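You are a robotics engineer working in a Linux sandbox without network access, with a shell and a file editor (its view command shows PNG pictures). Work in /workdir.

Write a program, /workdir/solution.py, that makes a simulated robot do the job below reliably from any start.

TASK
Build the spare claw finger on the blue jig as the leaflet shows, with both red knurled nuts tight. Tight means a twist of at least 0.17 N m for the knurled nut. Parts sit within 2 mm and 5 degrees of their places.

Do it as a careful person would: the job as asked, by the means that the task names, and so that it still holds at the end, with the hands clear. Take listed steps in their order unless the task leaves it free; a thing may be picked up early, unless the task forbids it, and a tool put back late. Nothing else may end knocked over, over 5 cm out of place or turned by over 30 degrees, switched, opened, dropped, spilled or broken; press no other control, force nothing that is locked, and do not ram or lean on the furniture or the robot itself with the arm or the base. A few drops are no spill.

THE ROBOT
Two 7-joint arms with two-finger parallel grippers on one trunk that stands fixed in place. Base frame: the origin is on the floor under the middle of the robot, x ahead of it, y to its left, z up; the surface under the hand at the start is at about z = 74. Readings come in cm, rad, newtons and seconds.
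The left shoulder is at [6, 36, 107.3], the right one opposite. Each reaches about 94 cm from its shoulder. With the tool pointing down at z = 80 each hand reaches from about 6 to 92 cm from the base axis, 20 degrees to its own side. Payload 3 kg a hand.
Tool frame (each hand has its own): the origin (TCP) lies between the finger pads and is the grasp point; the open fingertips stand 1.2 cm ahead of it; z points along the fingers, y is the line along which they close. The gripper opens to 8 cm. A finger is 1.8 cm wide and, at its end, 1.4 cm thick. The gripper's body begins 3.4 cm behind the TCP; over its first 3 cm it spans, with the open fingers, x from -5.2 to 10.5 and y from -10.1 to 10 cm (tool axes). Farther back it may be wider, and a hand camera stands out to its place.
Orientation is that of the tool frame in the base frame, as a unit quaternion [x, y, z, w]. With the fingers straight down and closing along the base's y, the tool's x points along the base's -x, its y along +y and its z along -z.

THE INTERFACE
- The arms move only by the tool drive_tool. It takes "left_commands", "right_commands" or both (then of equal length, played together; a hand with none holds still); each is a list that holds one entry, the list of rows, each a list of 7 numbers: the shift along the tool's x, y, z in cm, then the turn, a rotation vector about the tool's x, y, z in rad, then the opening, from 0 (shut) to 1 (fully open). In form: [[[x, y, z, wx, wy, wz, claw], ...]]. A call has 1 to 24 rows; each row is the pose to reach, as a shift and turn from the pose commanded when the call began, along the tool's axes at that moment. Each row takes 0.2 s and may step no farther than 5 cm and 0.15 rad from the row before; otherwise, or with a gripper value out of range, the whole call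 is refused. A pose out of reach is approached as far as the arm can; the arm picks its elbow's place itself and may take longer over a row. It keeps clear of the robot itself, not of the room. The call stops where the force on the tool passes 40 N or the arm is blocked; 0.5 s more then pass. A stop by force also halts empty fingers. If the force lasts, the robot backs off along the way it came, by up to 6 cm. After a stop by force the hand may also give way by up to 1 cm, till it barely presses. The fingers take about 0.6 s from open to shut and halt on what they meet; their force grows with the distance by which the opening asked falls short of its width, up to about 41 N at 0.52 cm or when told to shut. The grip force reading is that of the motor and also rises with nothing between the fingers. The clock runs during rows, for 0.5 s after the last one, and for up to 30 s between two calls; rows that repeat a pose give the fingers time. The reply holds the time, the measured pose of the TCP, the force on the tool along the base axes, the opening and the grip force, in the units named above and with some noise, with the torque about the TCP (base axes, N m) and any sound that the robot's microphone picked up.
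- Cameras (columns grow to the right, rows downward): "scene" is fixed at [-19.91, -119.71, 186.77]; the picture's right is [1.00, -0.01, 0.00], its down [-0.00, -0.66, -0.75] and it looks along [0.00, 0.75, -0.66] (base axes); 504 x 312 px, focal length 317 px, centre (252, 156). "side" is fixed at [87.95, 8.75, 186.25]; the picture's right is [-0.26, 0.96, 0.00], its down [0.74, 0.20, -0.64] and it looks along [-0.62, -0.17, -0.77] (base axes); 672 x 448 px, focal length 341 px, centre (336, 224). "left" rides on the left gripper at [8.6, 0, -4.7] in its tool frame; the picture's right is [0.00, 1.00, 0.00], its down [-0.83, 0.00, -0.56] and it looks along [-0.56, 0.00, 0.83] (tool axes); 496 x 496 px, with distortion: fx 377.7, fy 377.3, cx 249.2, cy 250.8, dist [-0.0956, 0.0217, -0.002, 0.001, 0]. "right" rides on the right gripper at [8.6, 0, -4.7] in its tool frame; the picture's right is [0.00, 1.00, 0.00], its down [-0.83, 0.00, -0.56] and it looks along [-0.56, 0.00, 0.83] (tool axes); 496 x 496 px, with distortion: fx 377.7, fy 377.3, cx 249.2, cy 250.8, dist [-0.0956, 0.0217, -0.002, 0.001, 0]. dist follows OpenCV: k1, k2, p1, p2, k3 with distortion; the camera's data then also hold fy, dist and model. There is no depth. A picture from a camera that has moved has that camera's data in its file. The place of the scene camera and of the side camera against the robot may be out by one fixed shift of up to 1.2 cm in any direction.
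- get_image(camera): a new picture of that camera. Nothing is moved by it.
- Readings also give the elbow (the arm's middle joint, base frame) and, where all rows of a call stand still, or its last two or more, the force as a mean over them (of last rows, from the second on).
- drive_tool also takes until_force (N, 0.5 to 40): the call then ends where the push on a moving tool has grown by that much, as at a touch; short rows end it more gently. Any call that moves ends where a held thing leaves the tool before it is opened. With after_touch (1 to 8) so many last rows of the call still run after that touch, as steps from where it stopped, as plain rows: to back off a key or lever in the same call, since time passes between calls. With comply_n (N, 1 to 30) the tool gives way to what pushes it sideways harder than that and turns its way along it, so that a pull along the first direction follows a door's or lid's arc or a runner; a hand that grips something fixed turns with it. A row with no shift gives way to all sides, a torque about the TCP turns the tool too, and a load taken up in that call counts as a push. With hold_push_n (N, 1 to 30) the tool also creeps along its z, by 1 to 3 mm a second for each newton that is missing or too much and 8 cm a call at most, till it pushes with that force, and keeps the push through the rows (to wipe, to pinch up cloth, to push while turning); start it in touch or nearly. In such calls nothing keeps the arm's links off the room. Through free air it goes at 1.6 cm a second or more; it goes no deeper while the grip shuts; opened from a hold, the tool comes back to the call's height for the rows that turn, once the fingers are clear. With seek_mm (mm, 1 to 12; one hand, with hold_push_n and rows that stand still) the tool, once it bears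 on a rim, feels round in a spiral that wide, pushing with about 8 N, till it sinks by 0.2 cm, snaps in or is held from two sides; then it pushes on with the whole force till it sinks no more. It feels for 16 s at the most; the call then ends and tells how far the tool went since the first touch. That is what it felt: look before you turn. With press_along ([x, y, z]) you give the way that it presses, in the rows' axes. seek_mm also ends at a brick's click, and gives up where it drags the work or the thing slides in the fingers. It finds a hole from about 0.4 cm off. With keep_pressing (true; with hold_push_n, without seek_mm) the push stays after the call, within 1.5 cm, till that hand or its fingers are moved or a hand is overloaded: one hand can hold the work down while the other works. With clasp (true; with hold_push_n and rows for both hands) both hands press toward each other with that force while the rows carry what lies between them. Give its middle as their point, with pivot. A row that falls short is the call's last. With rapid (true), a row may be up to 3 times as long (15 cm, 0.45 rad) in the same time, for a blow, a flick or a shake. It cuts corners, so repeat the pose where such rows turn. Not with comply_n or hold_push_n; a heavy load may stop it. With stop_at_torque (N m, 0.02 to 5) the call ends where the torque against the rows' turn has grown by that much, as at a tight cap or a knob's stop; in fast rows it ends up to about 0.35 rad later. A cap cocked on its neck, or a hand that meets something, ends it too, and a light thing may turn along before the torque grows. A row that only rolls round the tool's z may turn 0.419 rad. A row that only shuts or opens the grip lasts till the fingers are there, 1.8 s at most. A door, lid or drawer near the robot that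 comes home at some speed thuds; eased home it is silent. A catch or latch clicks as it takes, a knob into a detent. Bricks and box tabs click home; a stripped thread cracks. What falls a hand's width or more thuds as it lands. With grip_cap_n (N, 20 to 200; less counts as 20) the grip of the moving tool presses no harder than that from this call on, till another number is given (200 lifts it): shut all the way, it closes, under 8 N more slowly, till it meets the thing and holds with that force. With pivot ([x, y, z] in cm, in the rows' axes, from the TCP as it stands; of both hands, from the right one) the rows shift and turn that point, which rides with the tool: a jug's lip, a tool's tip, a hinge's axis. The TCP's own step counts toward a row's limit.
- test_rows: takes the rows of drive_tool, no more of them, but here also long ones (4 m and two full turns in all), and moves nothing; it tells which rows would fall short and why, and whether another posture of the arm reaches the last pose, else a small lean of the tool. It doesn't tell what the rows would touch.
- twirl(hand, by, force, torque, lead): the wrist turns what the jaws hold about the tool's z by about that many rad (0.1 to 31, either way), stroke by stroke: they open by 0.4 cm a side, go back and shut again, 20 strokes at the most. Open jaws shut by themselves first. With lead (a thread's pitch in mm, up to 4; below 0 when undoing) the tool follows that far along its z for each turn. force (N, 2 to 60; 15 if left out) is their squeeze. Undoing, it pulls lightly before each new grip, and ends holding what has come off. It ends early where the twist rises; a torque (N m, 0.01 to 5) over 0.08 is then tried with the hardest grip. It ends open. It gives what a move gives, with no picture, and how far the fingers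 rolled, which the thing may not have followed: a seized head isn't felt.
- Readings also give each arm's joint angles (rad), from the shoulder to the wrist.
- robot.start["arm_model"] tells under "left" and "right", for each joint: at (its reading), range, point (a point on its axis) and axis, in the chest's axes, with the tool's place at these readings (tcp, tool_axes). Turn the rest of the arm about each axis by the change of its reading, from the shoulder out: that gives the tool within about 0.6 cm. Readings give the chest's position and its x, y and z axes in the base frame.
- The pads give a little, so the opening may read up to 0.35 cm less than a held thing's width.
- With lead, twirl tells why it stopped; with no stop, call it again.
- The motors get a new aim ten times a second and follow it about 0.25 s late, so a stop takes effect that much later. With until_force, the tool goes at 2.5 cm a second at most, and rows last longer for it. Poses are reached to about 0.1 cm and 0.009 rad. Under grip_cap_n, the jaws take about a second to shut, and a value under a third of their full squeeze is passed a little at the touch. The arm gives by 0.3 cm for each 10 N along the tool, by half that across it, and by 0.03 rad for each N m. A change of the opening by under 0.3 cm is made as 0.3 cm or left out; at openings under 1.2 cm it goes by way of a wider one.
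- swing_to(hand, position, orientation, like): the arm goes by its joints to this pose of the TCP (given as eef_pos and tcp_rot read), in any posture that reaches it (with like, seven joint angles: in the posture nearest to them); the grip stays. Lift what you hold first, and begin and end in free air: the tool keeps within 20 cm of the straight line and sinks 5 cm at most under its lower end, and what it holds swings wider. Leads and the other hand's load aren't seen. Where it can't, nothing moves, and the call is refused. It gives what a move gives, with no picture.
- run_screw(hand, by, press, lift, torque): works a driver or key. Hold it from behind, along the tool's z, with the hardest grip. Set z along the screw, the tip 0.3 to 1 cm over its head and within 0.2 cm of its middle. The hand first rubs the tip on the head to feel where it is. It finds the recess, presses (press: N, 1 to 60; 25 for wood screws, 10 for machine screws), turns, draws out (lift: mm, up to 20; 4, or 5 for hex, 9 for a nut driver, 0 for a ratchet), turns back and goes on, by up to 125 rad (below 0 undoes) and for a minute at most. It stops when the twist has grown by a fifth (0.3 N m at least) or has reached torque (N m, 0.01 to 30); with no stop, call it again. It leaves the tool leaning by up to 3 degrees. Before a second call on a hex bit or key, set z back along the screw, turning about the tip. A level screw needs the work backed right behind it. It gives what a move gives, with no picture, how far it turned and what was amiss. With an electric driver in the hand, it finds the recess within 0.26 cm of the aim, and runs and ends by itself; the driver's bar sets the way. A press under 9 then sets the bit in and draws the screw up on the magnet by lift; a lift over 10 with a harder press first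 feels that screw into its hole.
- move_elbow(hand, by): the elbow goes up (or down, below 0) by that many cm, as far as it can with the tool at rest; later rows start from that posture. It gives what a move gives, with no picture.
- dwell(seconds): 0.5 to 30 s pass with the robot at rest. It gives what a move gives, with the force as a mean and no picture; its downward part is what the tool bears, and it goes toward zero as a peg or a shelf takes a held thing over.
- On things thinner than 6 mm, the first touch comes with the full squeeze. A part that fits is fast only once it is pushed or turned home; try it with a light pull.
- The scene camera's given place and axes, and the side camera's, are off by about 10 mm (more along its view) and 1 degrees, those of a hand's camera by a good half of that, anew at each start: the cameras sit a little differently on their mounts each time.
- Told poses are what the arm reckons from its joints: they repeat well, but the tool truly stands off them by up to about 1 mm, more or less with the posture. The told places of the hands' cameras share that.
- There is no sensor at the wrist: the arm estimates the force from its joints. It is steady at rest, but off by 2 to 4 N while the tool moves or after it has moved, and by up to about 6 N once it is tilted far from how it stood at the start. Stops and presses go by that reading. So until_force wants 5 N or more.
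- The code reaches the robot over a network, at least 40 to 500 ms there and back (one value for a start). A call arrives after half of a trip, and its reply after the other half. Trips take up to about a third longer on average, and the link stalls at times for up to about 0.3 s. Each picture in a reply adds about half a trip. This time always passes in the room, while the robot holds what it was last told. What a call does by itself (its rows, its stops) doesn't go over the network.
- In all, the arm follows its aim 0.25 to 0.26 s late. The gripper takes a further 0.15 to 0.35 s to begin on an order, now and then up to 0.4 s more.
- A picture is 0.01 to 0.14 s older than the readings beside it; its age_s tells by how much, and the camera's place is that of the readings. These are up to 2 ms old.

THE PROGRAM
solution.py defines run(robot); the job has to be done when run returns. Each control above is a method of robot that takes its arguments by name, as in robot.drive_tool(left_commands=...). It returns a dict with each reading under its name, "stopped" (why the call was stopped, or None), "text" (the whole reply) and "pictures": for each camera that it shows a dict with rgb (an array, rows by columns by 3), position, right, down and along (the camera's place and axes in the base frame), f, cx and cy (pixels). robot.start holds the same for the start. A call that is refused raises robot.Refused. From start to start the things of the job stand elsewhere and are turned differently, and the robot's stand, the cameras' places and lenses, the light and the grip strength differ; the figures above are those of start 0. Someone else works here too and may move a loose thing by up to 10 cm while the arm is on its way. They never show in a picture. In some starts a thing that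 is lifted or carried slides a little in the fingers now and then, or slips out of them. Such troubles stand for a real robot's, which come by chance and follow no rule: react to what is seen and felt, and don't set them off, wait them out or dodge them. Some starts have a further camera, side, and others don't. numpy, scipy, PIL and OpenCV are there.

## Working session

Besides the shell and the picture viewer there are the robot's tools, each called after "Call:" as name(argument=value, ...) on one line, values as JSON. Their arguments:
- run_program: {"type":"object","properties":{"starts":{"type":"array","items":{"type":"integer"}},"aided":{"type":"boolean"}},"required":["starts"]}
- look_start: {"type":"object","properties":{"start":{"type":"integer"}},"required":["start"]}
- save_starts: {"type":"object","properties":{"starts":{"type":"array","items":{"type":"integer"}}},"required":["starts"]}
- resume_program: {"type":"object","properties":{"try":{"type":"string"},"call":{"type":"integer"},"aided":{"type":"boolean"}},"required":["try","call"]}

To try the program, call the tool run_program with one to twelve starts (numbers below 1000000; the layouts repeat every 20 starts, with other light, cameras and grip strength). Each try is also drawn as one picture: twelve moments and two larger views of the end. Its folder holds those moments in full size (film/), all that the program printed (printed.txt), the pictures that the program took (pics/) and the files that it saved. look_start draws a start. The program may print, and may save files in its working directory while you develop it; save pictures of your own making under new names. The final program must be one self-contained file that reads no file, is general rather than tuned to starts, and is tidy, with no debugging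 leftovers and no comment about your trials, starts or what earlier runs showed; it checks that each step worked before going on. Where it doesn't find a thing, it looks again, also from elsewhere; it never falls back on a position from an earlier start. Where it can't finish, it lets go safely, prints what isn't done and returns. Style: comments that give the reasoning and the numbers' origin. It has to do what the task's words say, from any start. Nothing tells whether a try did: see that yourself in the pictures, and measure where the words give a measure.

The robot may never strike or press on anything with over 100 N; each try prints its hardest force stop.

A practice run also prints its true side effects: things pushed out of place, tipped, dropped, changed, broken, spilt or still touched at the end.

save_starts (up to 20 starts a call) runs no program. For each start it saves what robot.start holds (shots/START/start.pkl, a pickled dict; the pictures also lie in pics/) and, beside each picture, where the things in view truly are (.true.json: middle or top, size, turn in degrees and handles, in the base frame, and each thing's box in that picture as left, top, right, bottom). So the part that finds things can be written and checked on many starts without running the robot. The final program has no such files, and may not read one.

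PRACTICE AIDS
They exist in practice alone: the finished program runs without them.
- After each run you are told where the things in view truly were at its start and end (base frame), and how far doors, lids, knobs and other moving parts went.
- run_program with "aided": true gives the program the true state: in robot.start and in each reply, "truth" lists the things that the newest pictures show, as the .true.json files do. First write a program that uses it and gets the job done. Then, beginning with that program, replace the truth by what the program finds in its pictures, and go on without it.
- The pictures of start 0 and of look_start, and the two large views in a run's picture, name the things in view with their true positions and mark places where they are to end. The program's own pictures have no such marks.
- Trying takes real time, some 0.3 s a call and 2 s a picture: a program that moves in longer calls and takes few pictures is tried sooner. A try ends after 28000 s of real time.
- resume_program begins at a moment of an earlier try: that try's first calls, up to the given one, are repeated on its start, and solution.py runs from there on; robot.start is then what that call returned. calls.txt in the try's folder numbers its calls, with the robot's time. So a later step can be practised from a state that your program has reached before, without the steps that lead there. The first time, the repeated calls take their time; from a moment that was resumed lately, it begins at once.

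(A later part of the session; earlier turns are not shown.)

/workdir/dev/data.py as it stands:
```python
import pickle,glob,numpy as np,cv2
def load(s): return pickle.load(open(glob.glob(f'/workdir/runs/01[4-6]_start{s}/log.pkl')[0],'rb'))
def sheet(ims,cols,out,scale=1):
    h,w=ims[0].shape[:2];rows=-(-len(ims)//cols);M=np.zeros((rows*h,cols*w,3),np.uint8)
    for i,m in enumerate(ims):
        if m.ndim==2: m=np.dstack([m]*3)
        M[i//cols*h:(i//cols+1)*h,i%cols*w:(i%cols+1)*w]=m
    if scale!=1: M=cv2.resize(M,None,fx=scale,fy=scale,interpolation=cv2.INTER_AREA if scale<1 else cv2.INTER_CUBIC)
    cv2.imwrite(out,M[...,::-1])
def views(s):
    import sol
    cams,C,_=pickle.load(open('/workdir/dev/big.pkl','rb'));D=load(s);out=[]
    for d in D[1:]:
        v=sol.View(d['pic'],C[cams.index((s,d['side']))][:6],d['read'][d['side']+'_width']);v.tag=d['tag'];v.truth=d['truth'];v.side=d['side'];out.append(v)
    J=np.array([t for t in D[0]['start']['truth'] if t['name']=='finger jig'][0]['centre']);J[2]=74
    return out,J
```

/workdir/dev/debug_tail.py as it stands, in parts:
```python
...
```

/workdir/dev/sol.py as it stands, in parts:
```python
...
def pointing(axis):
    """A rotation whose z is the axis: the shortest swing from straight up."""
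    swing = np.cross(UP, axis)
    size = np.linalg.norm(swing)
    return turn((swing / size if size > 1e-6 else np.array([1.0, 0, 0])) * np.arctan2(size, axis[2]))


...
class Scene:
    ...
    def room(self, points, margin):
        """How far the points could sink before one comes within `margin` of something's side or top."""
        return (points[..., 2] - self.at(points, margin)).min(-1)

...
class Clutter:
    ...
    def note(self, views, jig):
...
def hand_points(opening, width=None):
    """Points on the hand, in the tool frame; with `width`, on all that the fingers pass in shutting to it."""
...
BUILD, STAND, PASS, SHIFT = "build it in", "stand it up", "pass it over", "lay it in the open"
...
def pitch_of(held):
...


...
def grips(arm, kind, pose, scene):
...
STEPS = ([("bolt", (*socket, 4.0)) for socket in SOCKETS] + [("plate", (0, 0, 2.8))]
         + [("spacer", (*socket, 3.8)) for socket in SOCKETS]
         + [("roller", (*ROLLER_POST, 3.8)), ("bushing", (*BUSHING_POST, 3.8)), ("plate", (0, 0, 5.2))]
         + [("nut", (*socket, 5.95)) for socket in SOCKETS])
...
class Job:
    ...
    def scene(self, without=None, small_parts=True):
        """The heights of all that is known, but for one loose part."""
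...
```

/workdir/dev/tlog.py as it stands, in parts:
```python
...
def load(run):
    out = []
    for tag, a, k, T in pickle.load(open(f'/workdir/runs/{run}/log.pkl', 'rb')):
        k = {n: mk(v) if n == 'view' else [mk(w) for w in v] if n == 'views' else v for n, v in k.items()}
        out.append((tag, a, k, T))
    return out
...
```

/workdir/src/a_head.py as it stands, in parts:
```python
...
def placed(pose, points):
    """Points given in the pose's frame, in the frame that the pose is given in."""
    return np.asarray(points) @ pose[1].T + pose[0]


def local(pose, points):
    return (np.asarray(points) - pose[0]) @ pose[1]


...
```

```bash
    def build_part(self, step):
        """One round for a small part: it is built in, or brought into a state from which it can be."""
        kind = STEPS[step][0]
        then = self.pick(kind)
        if then == PASS:
            self.hand_over()
            self.put_down(self.left)
        elif then != BUILD:
            self.put_down(self.right)
        else:
            self.insert(step)
            if not self.sits(step, self.right):
                self.loose.append((kind, self.seat(step)))
                raise Setback(f"the {kind} does not sit in its place")
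            self.done.add(step)

    # -- the plates ---------------------------------------------------------
    def plates_round(self, area):
        """The plates near a place that are not built in."""
        middle = self.jig[0] + area
        views = self.views_from(self.use(self.left), [viewpoint(middle, np.radians(yaw), 32, pitch)
                                                      for yaw, pitch in ((0, 0.2), (-90, 0.4))])
        self.clutter.note(views, self.jig)
        return [pose for pose in find_plates(views, middle, 22)
                if all(np.linalg.norm(pose[0] - seat[0]) > 0.35 for _, seat in self.built())]

    def take_plate(self, pose):
        """Take the plate that was seen at this pose by its bar, as deep as the room under it allows."""
        arm, views = self.use(self.left), []
        self.plates = [other for other in self.plates if other is not pose]
        scene, arm.opening = self.scene(), WIDTH["plate"] + 1.8

        def tool_over(plate, yaw):
            tool = placed(plate, PLATE_GRIP), plate[1] @ upright_tool(yaw)
            return raised(tool, max(0, 0.08 - scene.room(placed(tool, hand_points(arm.opening)[len(BODY):]), 0.2)))

        yaw = next((yaw for yaw in (-np.pi / 2, np.pi / 2) if arm.allows(tool_over(pose, yaw))), -np.pi / 2)
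        for above in (13, 4.5):
            arm.travel(raised(tool_over(pose, yaw), above), scene)
            views.append(arm.look())
            share, pose = fit_plate(views, pose, reaches=(20, 10, 4, 2))
            pose = levelled(views, pose)
            trace_log("plate", share, pose, views=views)
            if min(share, fit_plate(views[-1:], pose, reaches=(2,))[0]) < 0.4:
                self.plates = []
                raise Setback("the plate has been moved")
        tool = tool_over(pose, yaw)
        arm.settle(raised(tool, 2.0))
        short = arm.feel(tool, 0.25)
        trace_log("at grip", short, arm.pose[0] - tool[0])
        if short > 0.9:
            self.plates = []
            raise Setback("the fingers met something beside the plate")
        self.close_on(arm, "plate", pose, WIDTH["plate"])
        arm.go(raised(arm.pose, 1.5), stride=0.5)
        return pose

    def carrying_plate_at(self, pose):
        """The pose of the left tool at which its plate has this pose."""
        axes = pose[1] @ self.left.held[1].T
        return pose[0] - axes @ self.left.held[0], axes

    def put_plate_down(self, arm):
        """Lay the held plate back on its rails."""
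        free = [rest for rest in self.rests if all(np.linalg.norm(rest[0] - pose[0]) > 3 for pose in self.plates)]
        rest = free[-1] if free else (placed(self.jig, (-12, 0, PLATE_THICK)), self.jig[1])
        arm.travel(arm.aloft(self.carrying_plate_at(rest)), self.scene())
        self.inspect(arm)
        arm.go(raised(self.carrying_plate_at(rest), 1.2), stride=2)
        arm.feel(raised(self.carrying_plate_at(rest), -0.4))
        self.plates.append((placed(arm.pose, arm.held[0]), arm.pose[1] @ arm.held[1]))
        arm.let_go(1.2)
        arm.go(raised(arm.pose, 3), stride=1)

    def build_plate(self, step):
        """One round for a plate."""
        arm = self.left
        for area in (PLATES_AREA, (-5, 8, 0), PLATES_AREA + (-6, 12, 0)):
            self.plates = self.plates or self.plates_round(area)
        if not self.plates:
            raise Setback("no plate is to be seen")
        pose = self.take_plate(self.plates[-1])
        if abs(pose[0][2] - RAILS_TOP - PLATE_THICK) < 0.3 and pose[1][2, 2] > 0.999:
            self.rests.append(pose)
        scene = self.scene()
        for search in (0.13, 0.22, 0.3):
            # Before the jig the plain table is behind the plate in the picture.
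            seat = self.seat(step, arm)
            arm.travel(arm.aloft(self.carrying_plate_at((placed(seat, (-10, 0, 0)), seat[1]))), scene)
            self.inspect(arm)
            if placed(arm.held, PLATE_GRIP * (1, 1, 0))[2] > 0.6:
                # It hangs by the fingertips; from the rails it can be gripped deeper.
                return self.put_plate_down(arm)
            arm.travel(arm.aloft(self.carrying_plate_at(seat)), scene)
            if self.lower(arm, self.carrying_plate_at(seat), BOLT_TIP + PLATE_THICK - STEPS[step][1][2], search, 0.008):
                break
        else:
            raise Setback("the plate does not go over the bolts")
        arm.let_go(1.2)
        arm.go(raised(arm.pose, 3), stride=1)
        if not self.sits(step, arm):
            self.doubt = True
            raise Setback("the plate does not sit in its place")
        self.done.add(step)

    # -- the whole ----------------------------------------------------------
    def recover(self):
        """Lift both hands clear and set down what they still hold."""
        for arm in (self.left, self.right):
            if arm.kind and arm.width < 0.15:
                # What has been lost may have fallen on the work.
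                self.doubt, self.loose = True, []
                arm.kind = arm.held = None
            if arm.off(arm.aloft(arm.pose))[0] > 0.1:
                arm.follow([arm.aloft(arm.pose)], stride=1)
        for arm in (self.left, self.right):
            if arm.kind:
                self.use(arm)
                (self.put_plate_down if arm.kind == "plate" else self.put_down)(arm)

    def audit(self):
        """Find the jig anew, clear a stray plate away, and strike off the parts that no longer stand."""
        arm = self.use(self.left)
        views = self.views_from(arm, [viewpoint(self.jig[0], np.radians(yaw), 30, 0.2) for yaw in (-90, 0)])
        for view in views if track_jig(views, self.jig, True) is None else ():
            self.jig = find_jig(view, self.jig[0], 20, np.radians(np.arange(0, 360, 2))) or self.jig
        self.follow_jig(arm, views)
        for pose in find_plates(views, self.jig[0], 22):
            if (np.linalg.norm(pose[0] - self.jig[0]) < 17
                    and all(np.linalg.norm(pose[0] - seat[0]) > 0.5 for kind, seat in self.built() if kind == "plate")):
                self.take_plate(pose)
                self.put_plate_down(arm)
                return
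        self.use(self.right)
        for step in sorted(self.done, reverse=True):
            if STEPS[step][0] == "plate":
                break
            if not self.sits(step, self.right):
                self.done.remove(step)
                self.loose = []
        self.doubt = False

    def advance(self):
        """Do the next thing that is needed."""
        self.recover()
        if self.jig is None:
            self.find_the_jig()
        elif self.right.bias is None:
            self.calibrate(self.left if self.left.bias is None else self.right)
        elif self.doubt:
            self.audit()
        else:
            step = min(set(range(len(STEPS))) - self.done)
            (self.build_plate if STEPS[step][0] == "plate" else self.build_part)(step)

    def finish(self):
        self.recover()
        for arm in (self.left, self.right):
            self.park(arm)

    def attempt(self, action):
        try:
            action()
            return True
        except (Setback, self.robot.Refused) as why:
            print("Setback:", why)
            return False

    def run(self):
        most, idle = 0, 0
        while len(self.done) < len(STEPS) and idle < PATIENCE:
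            trace_round(self)
            self.attempt(self.advance)
            most, idle = (len(self.done), 0) if len(self.done) > most else (most, idle + 1)
        any(self.attempt(self.finish) for _ in range(3))
        missing = [kind for step, (kind, _) in enumerate(STEPS) if step not in self.done]
        print("Not done: " + ", ".join(missing) if missing else "The finger is built and both nuts are tight.")


def run(robot):
    Job(robot).run()
E
python - <<'E'
def sub(p, a, b, n=1):
    s=open(p).read(); assert a in s, (p, a); open(p,'w').write(s.replace(a,b) if n==0 else s.replace(a,b,n))
sub('/workdir/src/i_job.py','''PLATE_GRIP =''','''PATIENCE = 16  # rounds without a further step done
RAILS_TOP = TABLE + 2.1
PLATE_GRIP =''')
sub('/workdir/src/i_job.py','''            if by > 0: trace_log("roll",''','''            trace_log("roll",''')
sub('/workdir/src/g_arm.py','''        self.kind, self.held = None, None  # what it holds, and its pose in the tool frame
''','''        self.kind = self.held = self.held_width = None  # what it holds; that thing's pose in the tool frame and width
''')
sub('/workdir/src/a_head.py','from collections import Counter\nfrom contextlib import suppress\n','from collections import Counter, namedtuple\n')
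p='/workdir/src/h_grip.py'
s=open(p).read()
a=s.index('def grips'); b=s.index('def tool_for')
s=s[:a]+'''def ways_to_grip(kind, pose):
    """All grips, whatever is in their way, as (cost, tool pose, width, the part's top, what is done next)."""
    centre, axis = pose[0], pose[1][:, 2]
    for top in (axis,) if kind in ("bolt", "nut") else (axis, -axis):
        frames = [pointing(top) @ yawed(np.arctan2(top[1], top[0]) + roll) for roll in ANGLES]
        for pitch, point, z, then, cost in holds(kind, axis[2] > 0.999):
            held_so = upright_tool(0, -np.radians(pitch))
            for axes in (frame @ held_so for frame in frames):
                yield COST[then] + cost, (centre + top * point - axes[:, 2] * z, axes), WIDTH[kind], top, then
    # What lies in a groove too narrow for the fingers can be lifted out by its ends.
    ends = part_hulls(kind)
    length = np.ptp(np.concatenate(ends)[:, 2])
    for side, roll, (rank, z) in product((1, -1), ANGLES, enumerate((0.45, 0.75, 1.0))):
        axes = pointing(side * axis) @ yawed(roll) @ turn([np.pi / 2, 0, 0])
        yield COST[SHIFT] + 2 + rank, (centre - axes[:, 2] * z, axes), length, axis, SHIFT


def grips(arm, kind, pose, scene):
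    """The grips that keep clear of everything, best first."""
    found, clouds = [], {}
    for cost, tool, width, top, then in ways_to_grip(kind, pose):
        axes = tool[1]
        if axes[2, 2] > -0.7:
            continue
        # Leaning costs, sideways most; so does a long turn of the wrist to the yaw of building in.
        cost += 2 * (1 + axes[2, 2]) + 3 * abs(axes[2, 1]) + 0.15 * (1 - axes[0, 0])
        for gap, narrow in ((1.3, 0), (0.9, 0.5), (0.6, 1.5)):
            if (width, gap) not in clouds:
                clouds[width, gap] = hand_points(width + gap, width)
            points = placed(tool, clouds[width, gap])
            for margin, tight in ((0.6, 0), (0.35, 0.7), (0.2, 2), (0.1, 5)):
                room = scene.room(points, margin)
                if room > 0.07:
                    found.append((cost + narrow + tight + 3 * max(0, 0.25 - room), clouds[width, gap],
                                  Grip(tool, width, width + gap, top, then)))
                    break
    for _, cloud, grip in sorted(found, key=lambda entry: entry[0]):
        if arm.allows(grip.tool) and all(scene.room(placed(backed(grip.tool, by), cloud), 0.2) > 0.1 for by in (1, 2.2, 3.5)):
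            yield grip


'''+s[b:]
s=s.replace('''    ends = part_hulls(kind)
    length = np.ptp(np.concatenate(ends)[:, 2])''','''    length = np.ptp(corners_of(kind)[:, 2])''')
s=s.replace('''COST = {BUILD: 0, STAND: 3, PASS: 5, SHIFT: 10}
''','''COST = {BUILD: 0, STAND: 3, PASS: 5, SHIFT: 10}
Grip = namedtuple("Grip", "tool width opening top then")
''')
s=s.replace('''def pitch_of(held):
    return np.arctan2(-held[1][0, 2], -held[1][2, 2])''','''def pitch_of(held):
    """0 for a part that is held by its ends, so that the hand stays upright."""
    x, y, z = held[1][:, 2]
    return np.arctan2(-x, -z) if abs(y) < 0.7 else 0.0''')
open(p,'w').write(s)
E
cat > dev/debug_tail.py <<'E'


# ---- development only ----
import pickle, time, builtins, resource
np.set_printoptions(suppress=True, precision=2, linewidth=200)
RESUME = None
LIMIT = 1500
_S = dict(t=0, truth={}, log=[], calls=0, views=[], file=None, setbacks=0)
_N = {'hex bolt':'bolt','black spacer':'spacer','pivot bushing':'bushing','grip roller':'roller','knurled nut':'nut','finger plate':'plate'}
def _w(*a):
    builtins.print(*a, file=_S['file'], flush=True)
def print(*a):
    _w(f"{_S['t']:6.1f}", *a)
    if a[0] != 'Setback:' or _S['setbacks'] < 6: builtins.print(f"{_S['t']:.0f}", *a)
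    _S['setbacks'] += 1
def _f(a):
    if isinstance(a, tuple) and len(a) == 2 and np.shape(a[1]) == (3, 3):
        return f"{a[0]} z{a[1][:, 2]} x{np.degrees(np.arctan2(a[1][1,0],a[1][0,0])):.0f}"
    if isinstance(a, (float, np.floating)): return f"{a:.2f}"
    return str(a)[:400]
def trace_log(tag, *a, **k):
    if tag == 'roll' and a[0] < 0: return
    extra = ''
    if tag in ('locate', 'inspect', 'sits') and _S['truth']:
        T = [t for t in _S['truth'] if _N.get(t['name']) == a[0]]
        ref = a[2][0] if tag == 'locate' else k['seat'][0] if tag == 'sits' else placed(k['view'].tool, k['held'][0])
        if a[0] == 'plate': ref = placed(k['seat'], (-.5, .4, -.2)) if tag == 'sits' else placed(k['view'].tool, placed(k['held'], (-.5, .4, -.2)))
        if T:
            t = min(T, key=lambda t: np.linalg.norm(t['centre'] - ref))
            d = np.array(t['centre']) - ref
            extra = f"| TRUE {d @ k['view'].tool[1] if tag == 'inspect' else d} y{t['yaw']:.0f} t{t['tilt']}"
    _w(f"{_S['t']:6.1f} {tag}:", *map(_f, a), extra)
    if k:
        k = {n: v.id if n == 'view' else [w.id for w in v] if n == 'views' else v for n, v in k.items()}
        _S['log'].append((tag, a, k, _S['t']))
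def trace_round(job):
    if _S['t'] > LIMIT + _S.get('t0', 0): raise SystemExit
    _w(f"{_S['t']:6.1f} == call {_S['calls']} done {sorted(job.done)}")
    d = {k: v for k, v in job.__dict__.items() if k not in ('robot', 'left', 'right', 'clutter')}
    arms = [{k: v for k, v in a.__dict__.items() if k != 'robot'} for a in (job.left, job.right)]
    pickle.dump((d, arms, {k: v.astype(np.float16) if k == 'heights' and v is not None else v for k, v in job.clutter.__dict__.items()}, _S['calls']), open(f"state_{_S['calls']}.pkl", 'wb'))
_look = Arm.look
def _logged_look(self):
    v = _look(self); v.id = len(_S['views'])
    _S['views'].append(dict({k: x for k, x in v.__dict__.items() if k not in ('rgb', 'maps')}, call=_S['calls'], side=self.side, truth=_S['truth']))
    return v
Arm.look = _logged_look
class _Spy:
    def __init__(s, r): s.r = r; s.start = r.start; s.Refused = r.Refused
    def __getattr__(s, n):
        def call(**k):
            _S['calls'] += 1
            r = getattr(s.r, n)(**k)
            _S['t'] = r.get('t', _S['t'])
            if n == 'get_image': _S['truth'] = r.get('truth', [])
            if n == 'drive_tool' and (r['stopped'] and not any(x in k for x in ('until_force', 'stop_at_torque', 'seek_mm')) or 'out of reach' in r['text'] or 'left the tool' in r['text']):
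                _w(f"{_S['t']:6.1f}    !!", [l[:160] for l in r['text'].split('\n') if not l.startswith(('left_', 'right_', 'chest', 't:')) and 'joints allow' not in l])
            snd = [l for l in r['text'].split('\n') if 'sound' in l or 'microphone' in l or 'heard' in l]
            if snd: _w('   ~~', snd)
            if n == 'test_rows' and 'short' in r['text']: _w('   ??', r['text'][:130].replace('\n', ' '))
            return r
        return call
def run(robot):
    _S['file'] = open('log.txt', 'w')
    if RESUME:
        d, arms, cl, _S['calls'] = pickle.load(open(RESUME, 'rb'))
        robot.start = robot.dwell(seconds=0.5); _S['calls'] += 1; _S['t0'] = _S['t'] = robot.start['t']
    job = Job(_Spy(robot))
    if RESUME:
        job.__dict__.update(d); job.clutter.__dict__.update(cl); job.clutter.heights = job.clutter.heights.astype(np.float32)
        for a, x in zip((job.left, job.right), arms): a.__dict__.update(x); a.read(robot.start)
    try: job.run()
    except SystemExit: builtins.print('cut at', sorted(job.done))
    finally:
        pickle.dump((_S['log'], _S['views']), open('log.pkl', 'wb')); _w('cpu', round(time.process_time()), 'MB', resource.getrusage(0).ru_maxrss // 1024)
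E
cat > dev/build.sh <<'E'
#!/bin/bash
# build.sh [d [RESUME [LIMIT]]]
cat /workdir/src/[a-z]_*.py > /workdir/dev/sol.py
cat /workdir/dev/sol.py /workdir/dev/debug_tail.py > /workdir/dev/sol_debug.py
if [ "$1" = d ]; then
  cp /workdir/dev/sol_debug.py /workdir/solution.py
  [ -n "$2" ] && [ "$2" != - ] && sed -i "s#^RESUME = None#RESUME = '/workdir/runs/$2.pkl'#" /workdir/solution.py
  [ -n "$3" ] && sed -i "s#^LIMIT = .*#LIMIT = $3#" /workdir/solution.py
fi
if [ "$1" = f ]; then grep -v "^ *trace_\(log\|round\)(" /workdir/dev/sol.py > /workdir/solution.py; fi
exit 0
E
cd dev; ./build.sh d - 1100; cat tgrip.py | head -40
```

```text
from tfit import *
rs={**pickle.load(open('/tmp/rs0.pkl','rb')),**pickle.load(open('/tmp/rs1.pkl','rb'))}
class R: start={s+k:v for s in('left','right') for k,v in(('_eef_pos',[50,-30,100]),('_tcp_rot',[0,1,0,0]),('_width',8))}
t0=time.time()
for s in range(20,40):
    V,J=views(s);job=Job(R);job.jig=(J,np.eye(3));job.board,job.clutter,P,C=rs[s];out=''
    for k,p in P:
        c=[x[5] for x in C if x[0]==k and np.linalg.norm(x[5][0]-p[0])<1.2];p=c[0] if c else p
        if p[1][2,2]>.985: p=(p[0],np.eye(3))
        job.loose.append((k,p))
    for kind,_ in STEPS:
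        if kind=='plate': continue
        part=max((q for q in job.loose if q[0]==kind),key=lambda q:q[1][0][2]);sc=job.scene(without=part)
        g=next(grips(job.right,kind,part[1],sc),None);job.loose=[q for q in job.loose if q is not part]
        tilt=np.degrees(np.arccos(part[1][1][2,2]))
        if g is None: out+=f' {kind}{tilt:.0f}:NONE';continue
        tool,op,then=g;held=(local(tool,part[1][0]),tool[1].T@part[1][1]);pts=placed(tool,hand_points(op,WIDTH[kind]))
        m=max(m for m in(.1,.2,.35,.6) if sc.room(pts,m)>.07)
        if then!=BUILD or m<.35 or tilt>10: out+=f' | {kind}{tilt:.0f}:{then.split()[0]} b{np.degrees(pitch_of(held)):.0f} t{np.degrees(np.arccos(-tool[1][2,2])):.0f} z{held[0][2]:.1f} m{m} o{op-WIDTH[kind]:.1f}'
    print(s,out)
print((time.time()-t0)/160)
```

```bash
cd /workdir/dev; cat > tgrip.py <<'E'
from tfit import *
rs={**pickle.load(open('/tmp/rs0.pkl','rb')),**pickle.load(open('/tmp/rs1.pkl','rb'))}
class R: start={s+k:v for s in('left','right') for k,v in(('_eef_pos',[50,-30,100]),('_tcp_rot',[0,1,0,0]),('_width',8),('_contact_force',[0,0,0]))}
t0=time.time()
for s in range(20,40):
    V,J=views(s);job=Job(R);job.jig=(J,np.eye(3));job.board,_,P,C=rs[s];out='';job.clutter.note(V,job.jig)
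    for k,p in P:
        c=[x[5] for x in C if x[0]==k and np.linalg.norm(x[5][0]-p[0])<1.2];p=c[0] if c else p
        if p[1][2,2]>.985: p=(p[0],np.eye(3))
        job.loose.append((k,p))
    for kind,_ in STEPS:
        if kind=='plate': continue
        part=max((q for q in job.loose if q[0]==kind),key=lambda q:q[1][0][2]);sc=job.scene(without=part)
        g=next(grips(job.right,kind,part[1],sc),None);job.loose=[q for q in job.loose if q is not part]
        tilt=np.degrees(np.arccos(part[1][1][2,2]))
        if g is None: out+=f' {kind}{tilt:.0f}:NONE';continue
        tool,w,op,top,then=g;held=(local(tool,part[1][0]),tool[1].T@pointing(top));pts=placed(tool,hand_points(op,w))
        m=max(m for m in(.1,.2,.35,.6) if sc.room(pts,m)>.07)
        if then!=BUILD or m<.35 or tilt>10: out+=f' | {kind}{tilt:.0f}:{then.split()[0]} b{np.degrees(pitch_of(held)):.0f} t{np.degrees(np.arccos(-tool[1][2,2])):.0f} z{held[0][2]:.1f} m{m} w{w:.1f}'
    print(s,out)
print((time.time()-t0)/160)
E
python tgrip.py
```

```text
20  | bushing89:pass b90 t1 z0.6 m0.6 w1.6 | nut62:stand b40 t22 z0.9 m0.35 w2.3
21  | spacer93:pass b90 t3 z0.6 m0.6 w1.3 | roller32:build b20 t12 z1.3 m0.6 w2.2 | nut50:stand b10 t40 z1.0 m0.35 w2.3
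22  | roller85:stand b50 t35 z0.5 m0.6 w2.2 | nut33:stand b20 t15 z1.2 m0.35 w2.3 | nut27:stand b-0 t27 z1.3 m0.35 w2.3
23  | bolt98:pass b90 t8 z0.9 m0.35 w0.6 | bolt96:pass b90 t6 z0.9 m0.6 w0.6 | roller30:build b-0 t30 z0.6 m0.6 w2.2
24  | bolt96:pass b90 t6 z0.9 m0.35 w0.6 | bushing54:pass b102 t24 z1.0 m0.6 w1.6
25  | bolt107:pass b90 t17 z0.8 m0.6 w0.6 | roller62:build b20 t42 z0.9 m0.6 w2.2 | nut53:stand b10 t43 z0.8 m0.35 w2.3 | nut28:stand b-0 t28 z1.3 m0.6 w2.3
26  | roller122:build b20 t38 z0.9 m0.6 w2.2
27  | bushing87:pass b90 t3 z0.6 m0.6 w1.6 | nut61:stand b20 t41 z1.0 m0.6 w2.3
28  | nut32:stand b-0 t32 z0.8 m0.6 w2.3 | nut177:pass b180 t3 z0.7 m0.35 w2.3
29  | nut83:lay b90 t7 z0.5 m0.6 w2.3 | nut26:stand b0 t26 z1.3 m0.35 w2.3
30  | roller88:pass b90 t2 z0.4 m0.6 w2.2 | bushing91:pass b90 t1 z0.6 m0.6 w1.6 | nut178:pass b180 t2 z0.6 m0.6 w2.3
31  | bolt87:pass b90 t3 z0.5 m0.6 w0.6 | bolt100:pass b90 t10 z0.9 m0.35 w0.6 | roller26:build b-0 t26 z0.6 m0.35 w2.2
32  | roller27:build b-0 t27 z1.0 m0.35 w2.2 bushing77:NONE
33  | roller28:build b0 t28 z0.9 m0.6 w2.2 | nut28:stand b-0 t28 z1.3 m0.35 w2.3
34  | roller65:build b20 t45 z0.9 m0.6 w2.2
35  | bolt98:pass b90 t8 z0.9 m0.6 w0.6 | roller86:pass b90 t4 z0.5 m0.6 w2.2 | bushing88:pass b90 t2 z0.6 m0.6 w1.6
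36  | bushing89:pass b90 t1 z0.9 m0.35 w1.6
37  | nut39:stand b10 t29 z1.3 m0.6 w2.3 | nut30:stand b10 t20 z1.3 m0.35 w2.3
38  | nut176:pass b180 t4 z0.7 m0.35 w2.3
39  | roller87:pass b90 t3 z0.4 m0.6 w2.2 | nut26:stand b-0 t26 z1.3 m0.6 w2.3
0.42353934049606323
```

Call:
run_program(starts=[36,33,26,28,23,32,29,34], aided=true)

```text
start 36: the program ran to its end; ended at 702 s after 567 calls; force stops 17, the hardest at 62 N; side effects: cf plate0 is still touched; cf nut0 is still touched; picture: runs/022_start36/film.png
truly, at the start (base frame, cm): hex bolt middle [59.4, -14.6, 77.1], turned -117.0 degrees; finger plate middle [43.0, 31.2, 76.3], turned -88.0 degrees; black spacer middle [61.3, -28.0, 75.0], turned -94.0 degrees; hex bolt middle [57.1, -22.1, 77.1], turned 171.0 degrees; finger plate middle [51.4, 31.4, 76.3], turned -88.0 degrees; pivot bushing middle [58.2, -5.7, 74.8], turned -180.0 degrees; grip roller middle [47.5, -12.1, 76.4], turned 159.0 degrees; bolt board middle [50.5, -17.5, 75.1], turned -90.0 degrees; finger jig middle [53.5, 7.0, 75.2], turned -90.0 degrees; plate board middle [47.3, 30.9, 75.0], turned -88.0 degrees; claw finger leaflet middle [78.1, 7.1, 87.3], turned -93.0 degrees; towel middle [81.2, -26.3, 76.4], its own corners [[86.3, -27.1, 74.1], [89.2, -19.0, 76.4], [85.7, -19.7, 76.6], [70.8, -32.6, 74.1]], 22% lying open
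truly, at the end (base frame, cm): hex bolt middle [53.2, 11.4, 77.0], turned -178.0 degrees; finger plate middle [44.1, 12.6, 77.2], turned -117.0 degrees; black spacer middle [53.2, 11.4, 77.8], turned -156.0 degrees; hex bolt middle [41.7, 5.0, 76.0], turned 156.0 degrees; finger plate middle [48.0, 10.1, 75.7], turned -150.0 degrees; black spacer middle [41.6, 5.0, 75.9], turned 41.0 degrees; pivot bushing middle [54.1, 15.3, 77.9], turned -14.0 degrees; grip roller middle [41.1, 7.5, 75.9], turned 176.0 degrees; knurled nut middle [41.6, 5.0, 78.3], turned 10.0 degrees; finger jig middle [53.5, 7.0, 75.2], turned -90.0 degrees; bolt board middle [50.5, -17.5, 75.1], turned -90.0 degrees; plate board middle [47.3, 30.9, 75.0], turned -88.0 degrees; folded team t-shirt middle [48.9, 62.7, 77.1], turned -89.0 degrees; folded team t-shirt middle [49.8, 63.2, 75.0], turned -91.0 degrees; claw finger leaflet middle [78.1, 7.1, 87.3], turned -93.0 degrees; team t-shirt middle [78.5, 45.8, 76.6], its own corners (two of the hem, then the upper outer ends) [[84.0, 48.1, 74.6], [81.4, 43.5, 74.2], [77.6, 49.2, 74.1], [78.6, 31.2, 74.7]], the middle of its top edge [74.5, 42.0, 74.2], 20% lying open
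287 Setback: the roller is no longer where it was
600 Setback: the nut does not sit in its place
623 Setback: the jig is no longer where it was
627 Setback: the right hand did not get where it was sent
632 Setback: the right hand did not get where it was sent
637 Setback: the right hand did not get where it was sent
702 Not done: nut, nut

start 33: the program ran to its end; ended at 1111 s after 793 calls; force stops 0; side effects: none; picture: runs/022_start33/film.png
truly, at the start (base frame, cm): hex bolt middle [60.2, -20.3, 76.0], turned -12.0 degrees; finger plate middle [50.6, 36.2, 76.3], turned -87.0 degrees; black spacer middle [49.0, -29.2, 75.0], turned 25.0 degrees; hex bolt middle [50.3, -20.9, 77.1], turned -131.0 degrees; finger plate middle [59.0, 36.7, 76.3], turned -87.0 degrees; black spacer middle [45.0, -28.0, 75.0], turned 6.0 degrees; pivot bushing middle [53.9, -9.9, 76.5], turned -52.0 degrees; grip roller middle [53.3, -16.0, 76.4], turned 156.0 degrees; knurled nut middle [47.2, -7.6, 75.0], turned -112.0 degrees; knurled nut middle [41.6, -17.2, 75.8], turned 28.0 degrees; finger jig middle [53.5, 7.0, 75.2], turned -90.0 degrees; bolt board middle [50.5, -17.5, 75.1], turned -90.0 degrees; claw finger leaflet middle [84.2, 8.1, 87.3], turned -100.0 degrees; plate board middle [55.0, 36.0, 75.0], turned -87.0 degrees; towel middle [81.2, -26.3, 76.4], its own corners [[86.3, -27.2, 74.1], [89.1, -19.0, 76.4], [85.7, -19.7, 76.6], [70.8, -32.6, 74.1]], 22% lying open; team t-shirt middle [78.5, 45.8, 76.6], its own corners (two of the hem, then the upper outer ends) [[84.0, 48.1, 74.6], [81.4, 43.4, 74.2], [77.6, 49.2, 74.1], [78.7, 31.2, 74.7]], the middle of its top edge [74.5, 42.0, 74.2], 20% lying open
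truly, at the end (base frame, cm): hex bolt middle [54.6, 12.7, 78.0], turned -30.0 degrees; finger plate middle [53.0, 7.4, 76.6], turned -90.0 degrees; black spacer middle [54.5, 12.7, 77.8], turned 95.0 degrees; hex bolt middle [54.3, -0.6, 78.0], turned -158.0 degrees; finger plate middle [53.1, 7.4, 79.0], turned -90.0 degrees; black spacer middle [54.3, -0.6, 77.8], turned 96.0 degrees; pivot bushing middle [51.8, 15.5, 77.8], turned -53.0 degrees; grip roller middle [51.9, 0.1, 77.8], turned 145.0 degrees; knurled nut middle [41.5, 5.0, 74.7], turned -110.0 degrees; knurled nut middle [54.3, -0.6, 79.9], turned -85.0 degrees; finger jig middle [53.5, 7.0, 75.2], turned -90.0 degrees; bolt board middle [50.5, -17.5, 75.1], turned -90.0 degrees; folded team t-shirt middle [49.0, 62.7, 77.1], turned -89.0 degrees; claw finger leaflet middle [84.2, 8.1, 87.3], turned -100.0 degrees; plate board middle [55.8, 36.1, 75.0], turned -88.0 degrees; folded team t-shirt middle [49.8, 63.2, 75.0], turned -91.0 degrees
172 Setback: the left hand did not get where it was sent
702 Setback: the jig is no longer where it was
765 Setback: the jig is no longer where it was
828 Setback: the jig is no longer where it was
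890 Setback: the jig is no longer where it was
950 Setback: the jig is no longer where it was
cut at [0, 1, 2, 3, 4, 5, 6, 7, 8]

start 26: the program ran to its end; ended at 1167 s after 787 calls; force stops 0; side effects: none; picture: runs/022_start26/film.png
truly, at the start (base frame, cm): hex bolt middle [59.3, -17.4, 77.1], turned 40.0 degrees; finger plate middle [47.4, 30.9, 76.3], turned -112.0 degrees; black spacer middle [62.5, -31.1, 75.0], turned 132.0 degrees; hex bolt middle [56.5, -13.6, 77.1], turned 143.0 degrees; finger plate middle [55.2, 27.8, 76.3], turned -112.0 degrees; pivot bushing middle [54.1, -26.9, 76.5], turned -19.0 degrees; grip roller middle [53.0, -17.8, 76.5], turned -131.0 degrees; knurled nut middle [44.7, -16.9, 75.8], turned -90.0 degrees; knurled nut middle [44.7, -22.5, 75.8], turned -90.0 degrees; bolt board middle [50.5, -22.5, 75.1], turned -90.0 degrees; towel middle [81.2, -31.3, 76.4], its own corners [[86.4, -32.1, 74.1], [89.2, -24.0, 76.4], [85.7, -24.7, 76.6], [70.8, -37.6, 74.1]], 22% lying open; plate board middle [51.2, 28.9, 75.0], turned -112.0 degrees; finger jig middle [53.5, 2.0, 75.2], turned -90.0 degrees; claw finger leaflet middle [83.1, 0.8, 87.3], turned -100.0 degrees; team t-shirt middle [78.5, 40.8, 76.6], its own corners (two of the hem, then the upper outer ends) [[84.0, 43.1, 74.6], [81.4, 38.5, 74.2], [77.6, 44.2, 74.1], [78.6, 26.2, 74.7]], the middle of its top edge [74.5, 37.0, 74.2], 20% lying open
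truly, at the end (base frame, cm): hex bolt middle [54.3, -5.6, 78.0], turned 21.0 degrees; finger plate middle [53.0, 2.4, 79.0], turned -90.0 degrees; black spacer middle [54.5, 7.7, 77.8], turned 119.0 degrees; hex bolt middle [54.5, 7.7, 78.0], turned 142.0 degrees; finger plate middle [53.0, 2.4, 76.6], turned -90.0 degrees; black spacer middle [54.3, -5.6, 77.8], turned 170.0 degrees; pivot bushing middle [51.7, 10.5, 77.8], turned 56.0 degrees; grip roller middle [51.9, -4.9, 77.8], turned -145.0 degrees; knurled nut middle [54.3, -5.6, 79.9], turned -108.0 degrees; knurled nut middle [54.5, 7.7, 79.9], turned -93.0 degrees; folded team t-shirt middle [48.9, 57.7, 77.1], turned -89.0 degrees; plate board middle [51.2, 28.9, 75.0], turned -112.0 degrees; folded team t-shirt middle [49.8, 58.2, 75.0], turned -91.0 degrees; bolt board middle [50.5, -22.4, 75.1], turned -90.0 degrees; team t-shirt middle [78.5, 40.8, 76.6], its own corners (two of the hem, then the upper outer ends) [[84.0, 43.1, 74.6], [81.4, 38.5, 74.2], [77.6, 44.2, 74.1], [78.6, 26.2, 74.7]], the middle of its top edge [74.5, 37.0, 74.2], 20% lying open
396 Setback: the right hand did not get where it was sent
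476 Setback: the right hand did not get where it was sent
480 Setback: the right hand does not hold the bushing (opening 0.00 cm)
542 Setback: the fingers cannot get at the bushing
571 Setback: the fingers cannot get at the bushing
598 Setback: the fingers cannot get at the bushing
1167 The finger is built and both nuts are tight.

start 28: the program ran to its end; ended at 918 s after 563 calls; force stops 0; side effects: none; picture: runs/022_start28/film.png
truly, at the start (base frame, cm): hex bolt middle [59.0, 1.7, 77.1], turned 74.0 degrees; finger plate middle [50.0, 45.1, 76.3], turned -89.0 degrees; finger plate middle [58.4, 45.2, 76.3], turned -89.0 degrees; black spacer middle [58.1, -21.6, 75.0], turned -2.0 degrees; grip roller middle [55.3, -6.7, 76.4], turned 107.0 degrees; towel middle [81.2, -16.3, 76.4], its own corners [[86.3, -17.2, 74.1], [89.1, -9.0, 76.4], [85.7, -9.7, 76.6], [70.8, -22.6, 74.1]], 22% lying open; plate board middle [54.3, 44.7, 75.0], turned -89.0 degrees; bolt board middle [52.2, -6.8, 75.1], turned -81.0 degrees; finger jig middle [53.5, 17.0, 75.2], turned -90.0 degrees; claw finger leaflet middle [82.2, 17.2, 87.3], turned -105.0 degrees; team t-shirt middle [78.5, 55.8, 76.6], its own corners (two of the hem, then the upper outer ends) [[84.0, 58.1, 74.6], [81.4, 53.4, 74.2], [77.6, 59.2, 74.1], [78.7, 41.2, 74.7]], the middle of its top edge [74.5, 52.0, 74.2], 20% lying open; folded team t-shirt middle [49.0, 72.7, 77.1], turned -89.0 degrees
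truly, at the end (base frame, cm): finger plate middle [53.0, 17.4, 76.6], turned -90.0 degrees; black spacer middle [54.2, 9.4, 77.8], turned -120.0 degrees; finger plate middle [53.0, 17.4, 79.0], turned -91.0 degrees; black spacer middle [54.5, 22.7, 77.8], turned -1.0 degrees; pivot bushing middle [51.8, 25.5, 77.8], turned 151.0 degrees; grip roller middle [51.8, 10.1, 77.8], turned 102.0 degrees; knurled nut middle [54.2, 9.4, 80.2], turned -120.0 degrees; knurled nut middle [54.5, 22.7, 79.9], turned 152.0 degrees; folded team t-shirt middle [49.0, 72.7, 77.1], turned -89.0 degrees; plate board middle [54.3, 44.7, 75.0], turned -89.0 degrees; folded team t-shirt middle [49.8, 73.2, 75.0], turned -91.0 degrees; bolt board middle [52.2, -6.8, 75.1], turned -81.0 degrees; team t-shirt middle [78.5, 55.8, 76.6], its own corners (two of the hem, then the upper outer ends) [[84.0, 58.1, 74.6], [81.4, 53.4, 74.2], [77.6, 59.2, 74.1], [78.7, 41.2, 74.7]], the middle of its top edge [74.5, 52.0, 74.2], 20% lying open
665 Setback: the nut is no longer where it was
918 The finger is built and both nuts are tight.

start 23: the program ran to its end; ended at 16 s after 76 calls; force stops 0; side effects: none; picture: runs/022_start23/film.png
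truly, at the start (base frame, cm): hex bolt middle [67.0, -16.9, 74.4], turned -91.0 degrees; finger plate middle [54.8, 29.8, 76.3], turned -98.0 degrees; black spacer middle [44.4, -31.3, 75.0], turned -66.0 degrees; hex bolt middle [67.1, -25.8, 74.4], turned 165.0 degrees; finger plate middle [63.2, 28.7, 76.3], turned -98.0 degrees; black spacer middle [47.8, -33.0, 75.0], turned -77.0 degrees; pivot bushing middle [46.7, -14.4, 76.5], turned 7.0 degrees; grip roller middle [58.6, -23.7, 76.4], turned -13.0 degrees; knurled nut middle [47.0, -26.7, 75.8], turned 142.0 degrees; knurled nut middle [50.8, -18.6, 75.8], turned -143.0 degrees; bolt board middle [55.5, -22.5, 75.1], turned -90.0 degrees; plate board middle [59.1, 28.8, 75.0], turned -98.0 degrees; finger jig middle [58.5, 2.0, 75.2], turned -90.0 degrees; claw finger leaflet middle [91.1, 1.2, 87.3], turned -80.0 degrees; team t-shirt middle [83.5, 40.8, 76.6], its own corners (two of the hem, then the upper outer ends) [[89.0, 43.1, 74.6], [86.4, 38.5, 74.2], [82.6, 44.2, 74.1], [83.6, 26.2, 74.7]], the middle of its top edge [79.5, 37.0, 74.2], 20% lying open; towel middle [86.2, -31.3, 76.4], its own corners [[91.4, -32.1, 74.1], [94.2, -24.0, 76.4], [90.7, -24.7, 76.6], [75.8, -37.6, 74.1]], 22% lying open
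truly, at the end (base frame, cm): hex bolt middle [67.0, -16.9, 74.4], turned -91.0 degrees; finger plate middle [54.8, 29.8, 76.3], turned -98.0 degrees; black spacer middle [44.4, -31.3, 75.0], turned -66.0 degrees; hex bolt middle [67.1, -25.8, 74.4], turned 165.0 degrees; finger plate middle [63.2, 28.7, 76.3], turned -98.0 degrees; black spacer middle [47.8, -33.0, 75.0], turned -77.0 degrees; pivot bushing middle [46.7, -14.4, 76.5], turned 7.0 degrees; grip roller middle [58.6, -23.7, 76.4], turned -13.0 degrees; knurled nut middle [47.0, -26.7, 75.8], turned 142.0 degrees; knurled nut middle [50.8, -18.6, 75.8], turned -143.0 degrees; bolt board middle [55.5, -22.5, 75.1], turned -90.0 degrees; plate board middle [59.1, 28.8, 75.0], turned -98.0 degrees; finger jig middle [58.5, 2.0, 75.2], turned -90.0 degrees; claw finger leaflet middle [91.1, 1.2, 87.3], turned -80.0 degrees; team t-shirt middle [83.5, 40.8, 76.6], its own corners (two of the hem, then the upper outer ends) [[89.0, 43.1, 74.6], [86.4, 38.5, 74.2], [82.6, 44.2, 74.1], [83.6, 26.2, 74.7]], the middle of its top edge [79.5, 37.0, 74.2], 20% lying open; towel middle [86.2, -31.3, 76.4], its own corners [[91.4, -32.1, 74.1], [94.2, -24.0, 76.4], [90.7, -24.7, 76.6], [75.8, -37.6, 74.1]], 22% lying open
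0 Setback: the right hand has no clear way
0 Setback: the right hand has no clear way
0 Setback: the right hand has no clear way
0 Setback: the right hand has no clear way
0 Setback: the right hand has no clear way
0 Setback: the right hand has no clear way
0 Not done: bolt, bolt, plate, spacer, spacer, roller, bushing, plate, nut, nut

start 32: the program ran to its end; ended at 755 s after 569 calls; force stops 0; side effects: none; picture: runs/022_start32/film.png
truly, at the start (base frame, cm): hex bolt middle [47.1, -13.4, 77.1], turned 174.0 degrees; finger plate middle [45.7, 32.4, 76.3], turned -86.0 degrees; black spacer middle [64.2, -23.5, 75.0], turned 127.0 degrees; hex bolt middle [48.2, -18.3, 77.1], turned -59.0 degrees; finger plate middle [54.1, 33.0, 76.3], turned -86.0 degrees; black spacer middle [48.1, -30.6, 75.0], turned -139.0 degrees; pivot bushing middle [53.8, -7.4, 74.8], turned 103.0 degrees; grip roller middle [56.8, -21.5, 76.4], turned -174.0 degrees; knurled nut middle [42.2, -15.5, 75.8], turned 41.0 degrees; knurled nut middle [52.7, -21.4, 75.8], turned 33.0 degrees; claw finger leaflet middle [84.4, 7.7, 87.3], turned -99.0 degrees; finger jig middle [53.5, 7.0, 75.2], turned -90.0 degrees; bolt board middle [50.5, -17.5, 75.1], turned -90.0 degrees; plate board middle [50.1, 32.3, 75.0], turned -86.0 degrees; towel middle [81.2, -26.3, 76.4], its own corners [[86.3, -27.1, 74.1], [89.2, -19.0, 76.4], [85.7, -19.7, 76.6], [70.8, -32.6, 74.1]], 22% lying open; team t-shirt middle [78.5, 45.8, 76.6], its own corners (two of the hem, then the upper outer ends) [[84.0, 48.1, 74.6], [81.4, 43.5, 74.2], [77.6, 49.2, 74.1], [78.6, 31.2, 74.7]], the middle of its top edge [74.5, 42.0, 74.2], 20% lying open
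truly, at the end (base frame, cm): hex bolt middle [54.3, -0.6, 78.0], turned 150.0 degrees; finger plate middle [53.0, 7.4, 76.6], turned -90.0 degrees; black spacer middle [54.5, 12.7, 77.8], turned 111.0 degrees; hex bolt middle [54.5, 12.7, 78.0], turned -90.0 degrees; finger plate middle [54.1, 33.0, 76.3], turned -86.0 degrees; black spacer middle [54.3, -0.6, 77.8], turned -132.0 degrees; pivot bushing middle [53.8, -7.4, 74.8], turned 103.0 degrees; grip roller middle [52.0, 0.1, 77.8], turned -36.0 degrees; knurled nut middle [42.2, -15.5, 75.8], turned 41.0 degrees; knurled nut middle [52.7, -21.4, 75.8], turned 33.0 degrees; folded team t-shirt middle [48.9, 62.7, 77.1], turned -89.0 degrees; plate board middle [50.1, 32.3, 75.0], turned -86.0 degrees; folded team t-shirt middle [49.8, 63.2, 75.0], turned -91.0 degrees; bolt board middle [50.5, -17.5, 75.1], turned -90.0 degrees; team t-shirt middle [78.5, 45.8, 76.6], its own corners (two of the hem, then the upper outer ends) [[84.0, 48.1, 74.6], [81.4, 43.5, 74.2], [77.6, 49.2, 74.1], [78.6, 31.2, 74.7]], the middle of its top edge [74.5, 42.0, 74.2], 20% lying open
345 Setback: the fingers cannot get at the bushing
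372 Setback: the fingers cannot get at the bushing
399 Setback: the fingers cannot get at the bushing
427 Setback: the fingers cannot get at the bushing
454 Setback: the fingers cannot get at the bushing
482 Setback: the fingers cannot get at the bushing
755 Not done: bushing, plate, nut, nut

start 29: the program ran to its end; ended at 874 s after 592 calls; force stops 0; side effects: none; picture: runs/022_start29/film.png
truly, at the start (base frame, cm): hex bolt middle [59.0, -19.7, 77.1], turned 103.0 degrees; finger plate middle [49.1, 34.4, 76.3], turned -103.0 degrees; black spacer middle [42.9, -24.4, 75.0], turned 60.0 degrees; hex bolt middle [51.1, -7.9, 76.0], turned -27.0 degrees; finger plate middle [57.3, 32.5, 76.3], turned -103.0 degrees; black spacer middle [51.0, -26.2, 76.1], turned -87.0 degrees; pivot bushing middle [46.6, -22.6, 76.5], turned -121.0 degrees; grip roller middle [49.3, -17.8, 76.4], turned 46.0 degrees; knurled nut middle [65.5, -22.5, 75.0], turned 26.0 degrees; knurled nut middle [65.8, -7.8, 75.1], turned 117.0 degrees; bolt board middle [55.5, -17.5, 75.1], turned -90.0 degrees; claw finger leaflet middle [82.0, 4.5, 87.3], turned -90.0 degrees; finger jig middle [58.5, 7.0, 75.2], turned -90.0 degrees; plate board middle [53.2, 33.0, 75.0], turned -103.0 degrees
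truly, at the end (base frame, cm): hex bolt middle [59.3, -0.6, 78.0], turned 81.0 degrees; finger plate middle [58.0, 7.5, 76.6], turned -90.0 degrees; black spacer middle [59.5, 12.7, 77.8], turned 59.0 degrees; hex bolt middle [59.5, 12.7, 78.0], turned -39.0 degrees; finger plate middle [58.0, 7.4, 79.0], turned -90.0 degrees; black spacer middle [59.3, -0.6, 77.8], turned -82.0 degrees; pivot bushing middle [56.7, 15.5, 77.8], turned -115.0 degrees; grip roller middle [56.9, 0.1, 77.8], turned 43.0 degrees; knurled nut middle [59.5, 12.7, 79.9], turned 14.0 degrees; knurled nut middle [59.3, -0.6, 79.9], turned -179.0 degrees; folded team t-shirt middle [53.9, 62.7, 77.1], turned -89.0 degrees; plate board middle [53.2, 33.0, 75.0], turned -103.0 degrees; folded team t-shirt middle [54.8, 63.2, 75.0], turned -91.0 degrees; bolt board middle [55.5, -17.5, 75.1], turned -90.0 degrees
874 The finger is built and both nuts are tight.

start 34: the program ran to its end; ended at 1080 s after 757 calls; force stops 0; side effects: none; picture: runs/022_start34/film.png
truly, at the start (base frame, cm): hex bolt middle [59.2, -8.2, 76.0], turned -78.0 degrees; finger plate middle [49.6, 34.3, 76.3], turned -69.0 degrees; hex bolt middle [51.3, -20.7, 77.1], turned -111.0 degrees; finger plate middle [57.5, 37.3, 76.3], turned -69.0 degrees; black spacer middle [58.3, -31.7, 75.0], turned 100.0 degrees; grip roller middle [56.3, -16.2, 76.5], turned -118.0 degrees; knurled nut middle [49.1, -13.9, 75.8], turned 92.0 degrees; knurled nut middle [47.1, -20.3, 75.8], turned -145.0 degrees; finger jig middle [53.5, 7.0, 75.2], turned -90.0 degrees; bolt board middle [52.7, -17.5, 75.1], turned -94.0 degrees; plate board middle [53.8, 35.4, 75.0], turned -69.0 degrees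; towel middle [81.2, -26.3, 76.4], its own corners [[86.3, -27.1, 74.1], [89.2, -19.0, 76.4], [85.7, -19.7, 76.6], [70.8, -32.6, 74.1]], 22% lying open; claw finger leaflet middle [85.3, 7.0, 87.3], turned -96.0 degrees
truly, at the end (base frame, cm): hex bolt middle [54.5, 12.7, 78.0], turned -90.0 degrees; finger plate middle [53.1, 7.4, 79.0], turned -90.0 degrees; black spacer middle [54.3, -0.6, 77.8], turned -88.0 degrees; finger plate middle [53.0, 7.4, 76.6], turned -90.0 degrees; black spacer middle [54.6, 12.7, 77.8], turned 94.0 degrees; pivot bushing middle [51.8, 15.5, 77.8], turned -90.0 degrees; grip roller middle [51.9, 0.1, 77.8], turned 56.0 degrees; knurled nut middle [54.3, -0.6, 79.9], turned 85.0 degrees; knurled nut middle [41.5, 5.1, 74.7], turned -176.0 degrees; folded team t-shirt middle [48.9, 62.7, 77.1], turned -89.0 degrees; plate board middle [53.8, 35.4, 75.0], turned -69.0 degrees; folded team t-shirt middle [49.8, 63.2, 75.0], turned -91.0 degrees; bolt board middle [52.7, -17.6, 75.1], turned -94.0 degrees; team t-shirt middle [78.5, 45.8, 76.6], its own corners (two of the hem, then the upper outer ends) [[84.0, 48.1, 74.6], [81.4, 43.5, 74.2], [77.6, 49.2, 74.1], [78.6, 31.2, 74.7]], the middle of its top edge [74.5, 42.0, 74.2], 20% lying open
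610 Setback: the jig is no longer where it was
671 Setback: the jig is no longer where it was
734 Setback: the jig is no longer where it was
796 Setback: the jig is no longer where it was
856 Setback: the jig is no longer where it was
917 Setback: the jig is no longer where it was
1080 Not done: nut
```

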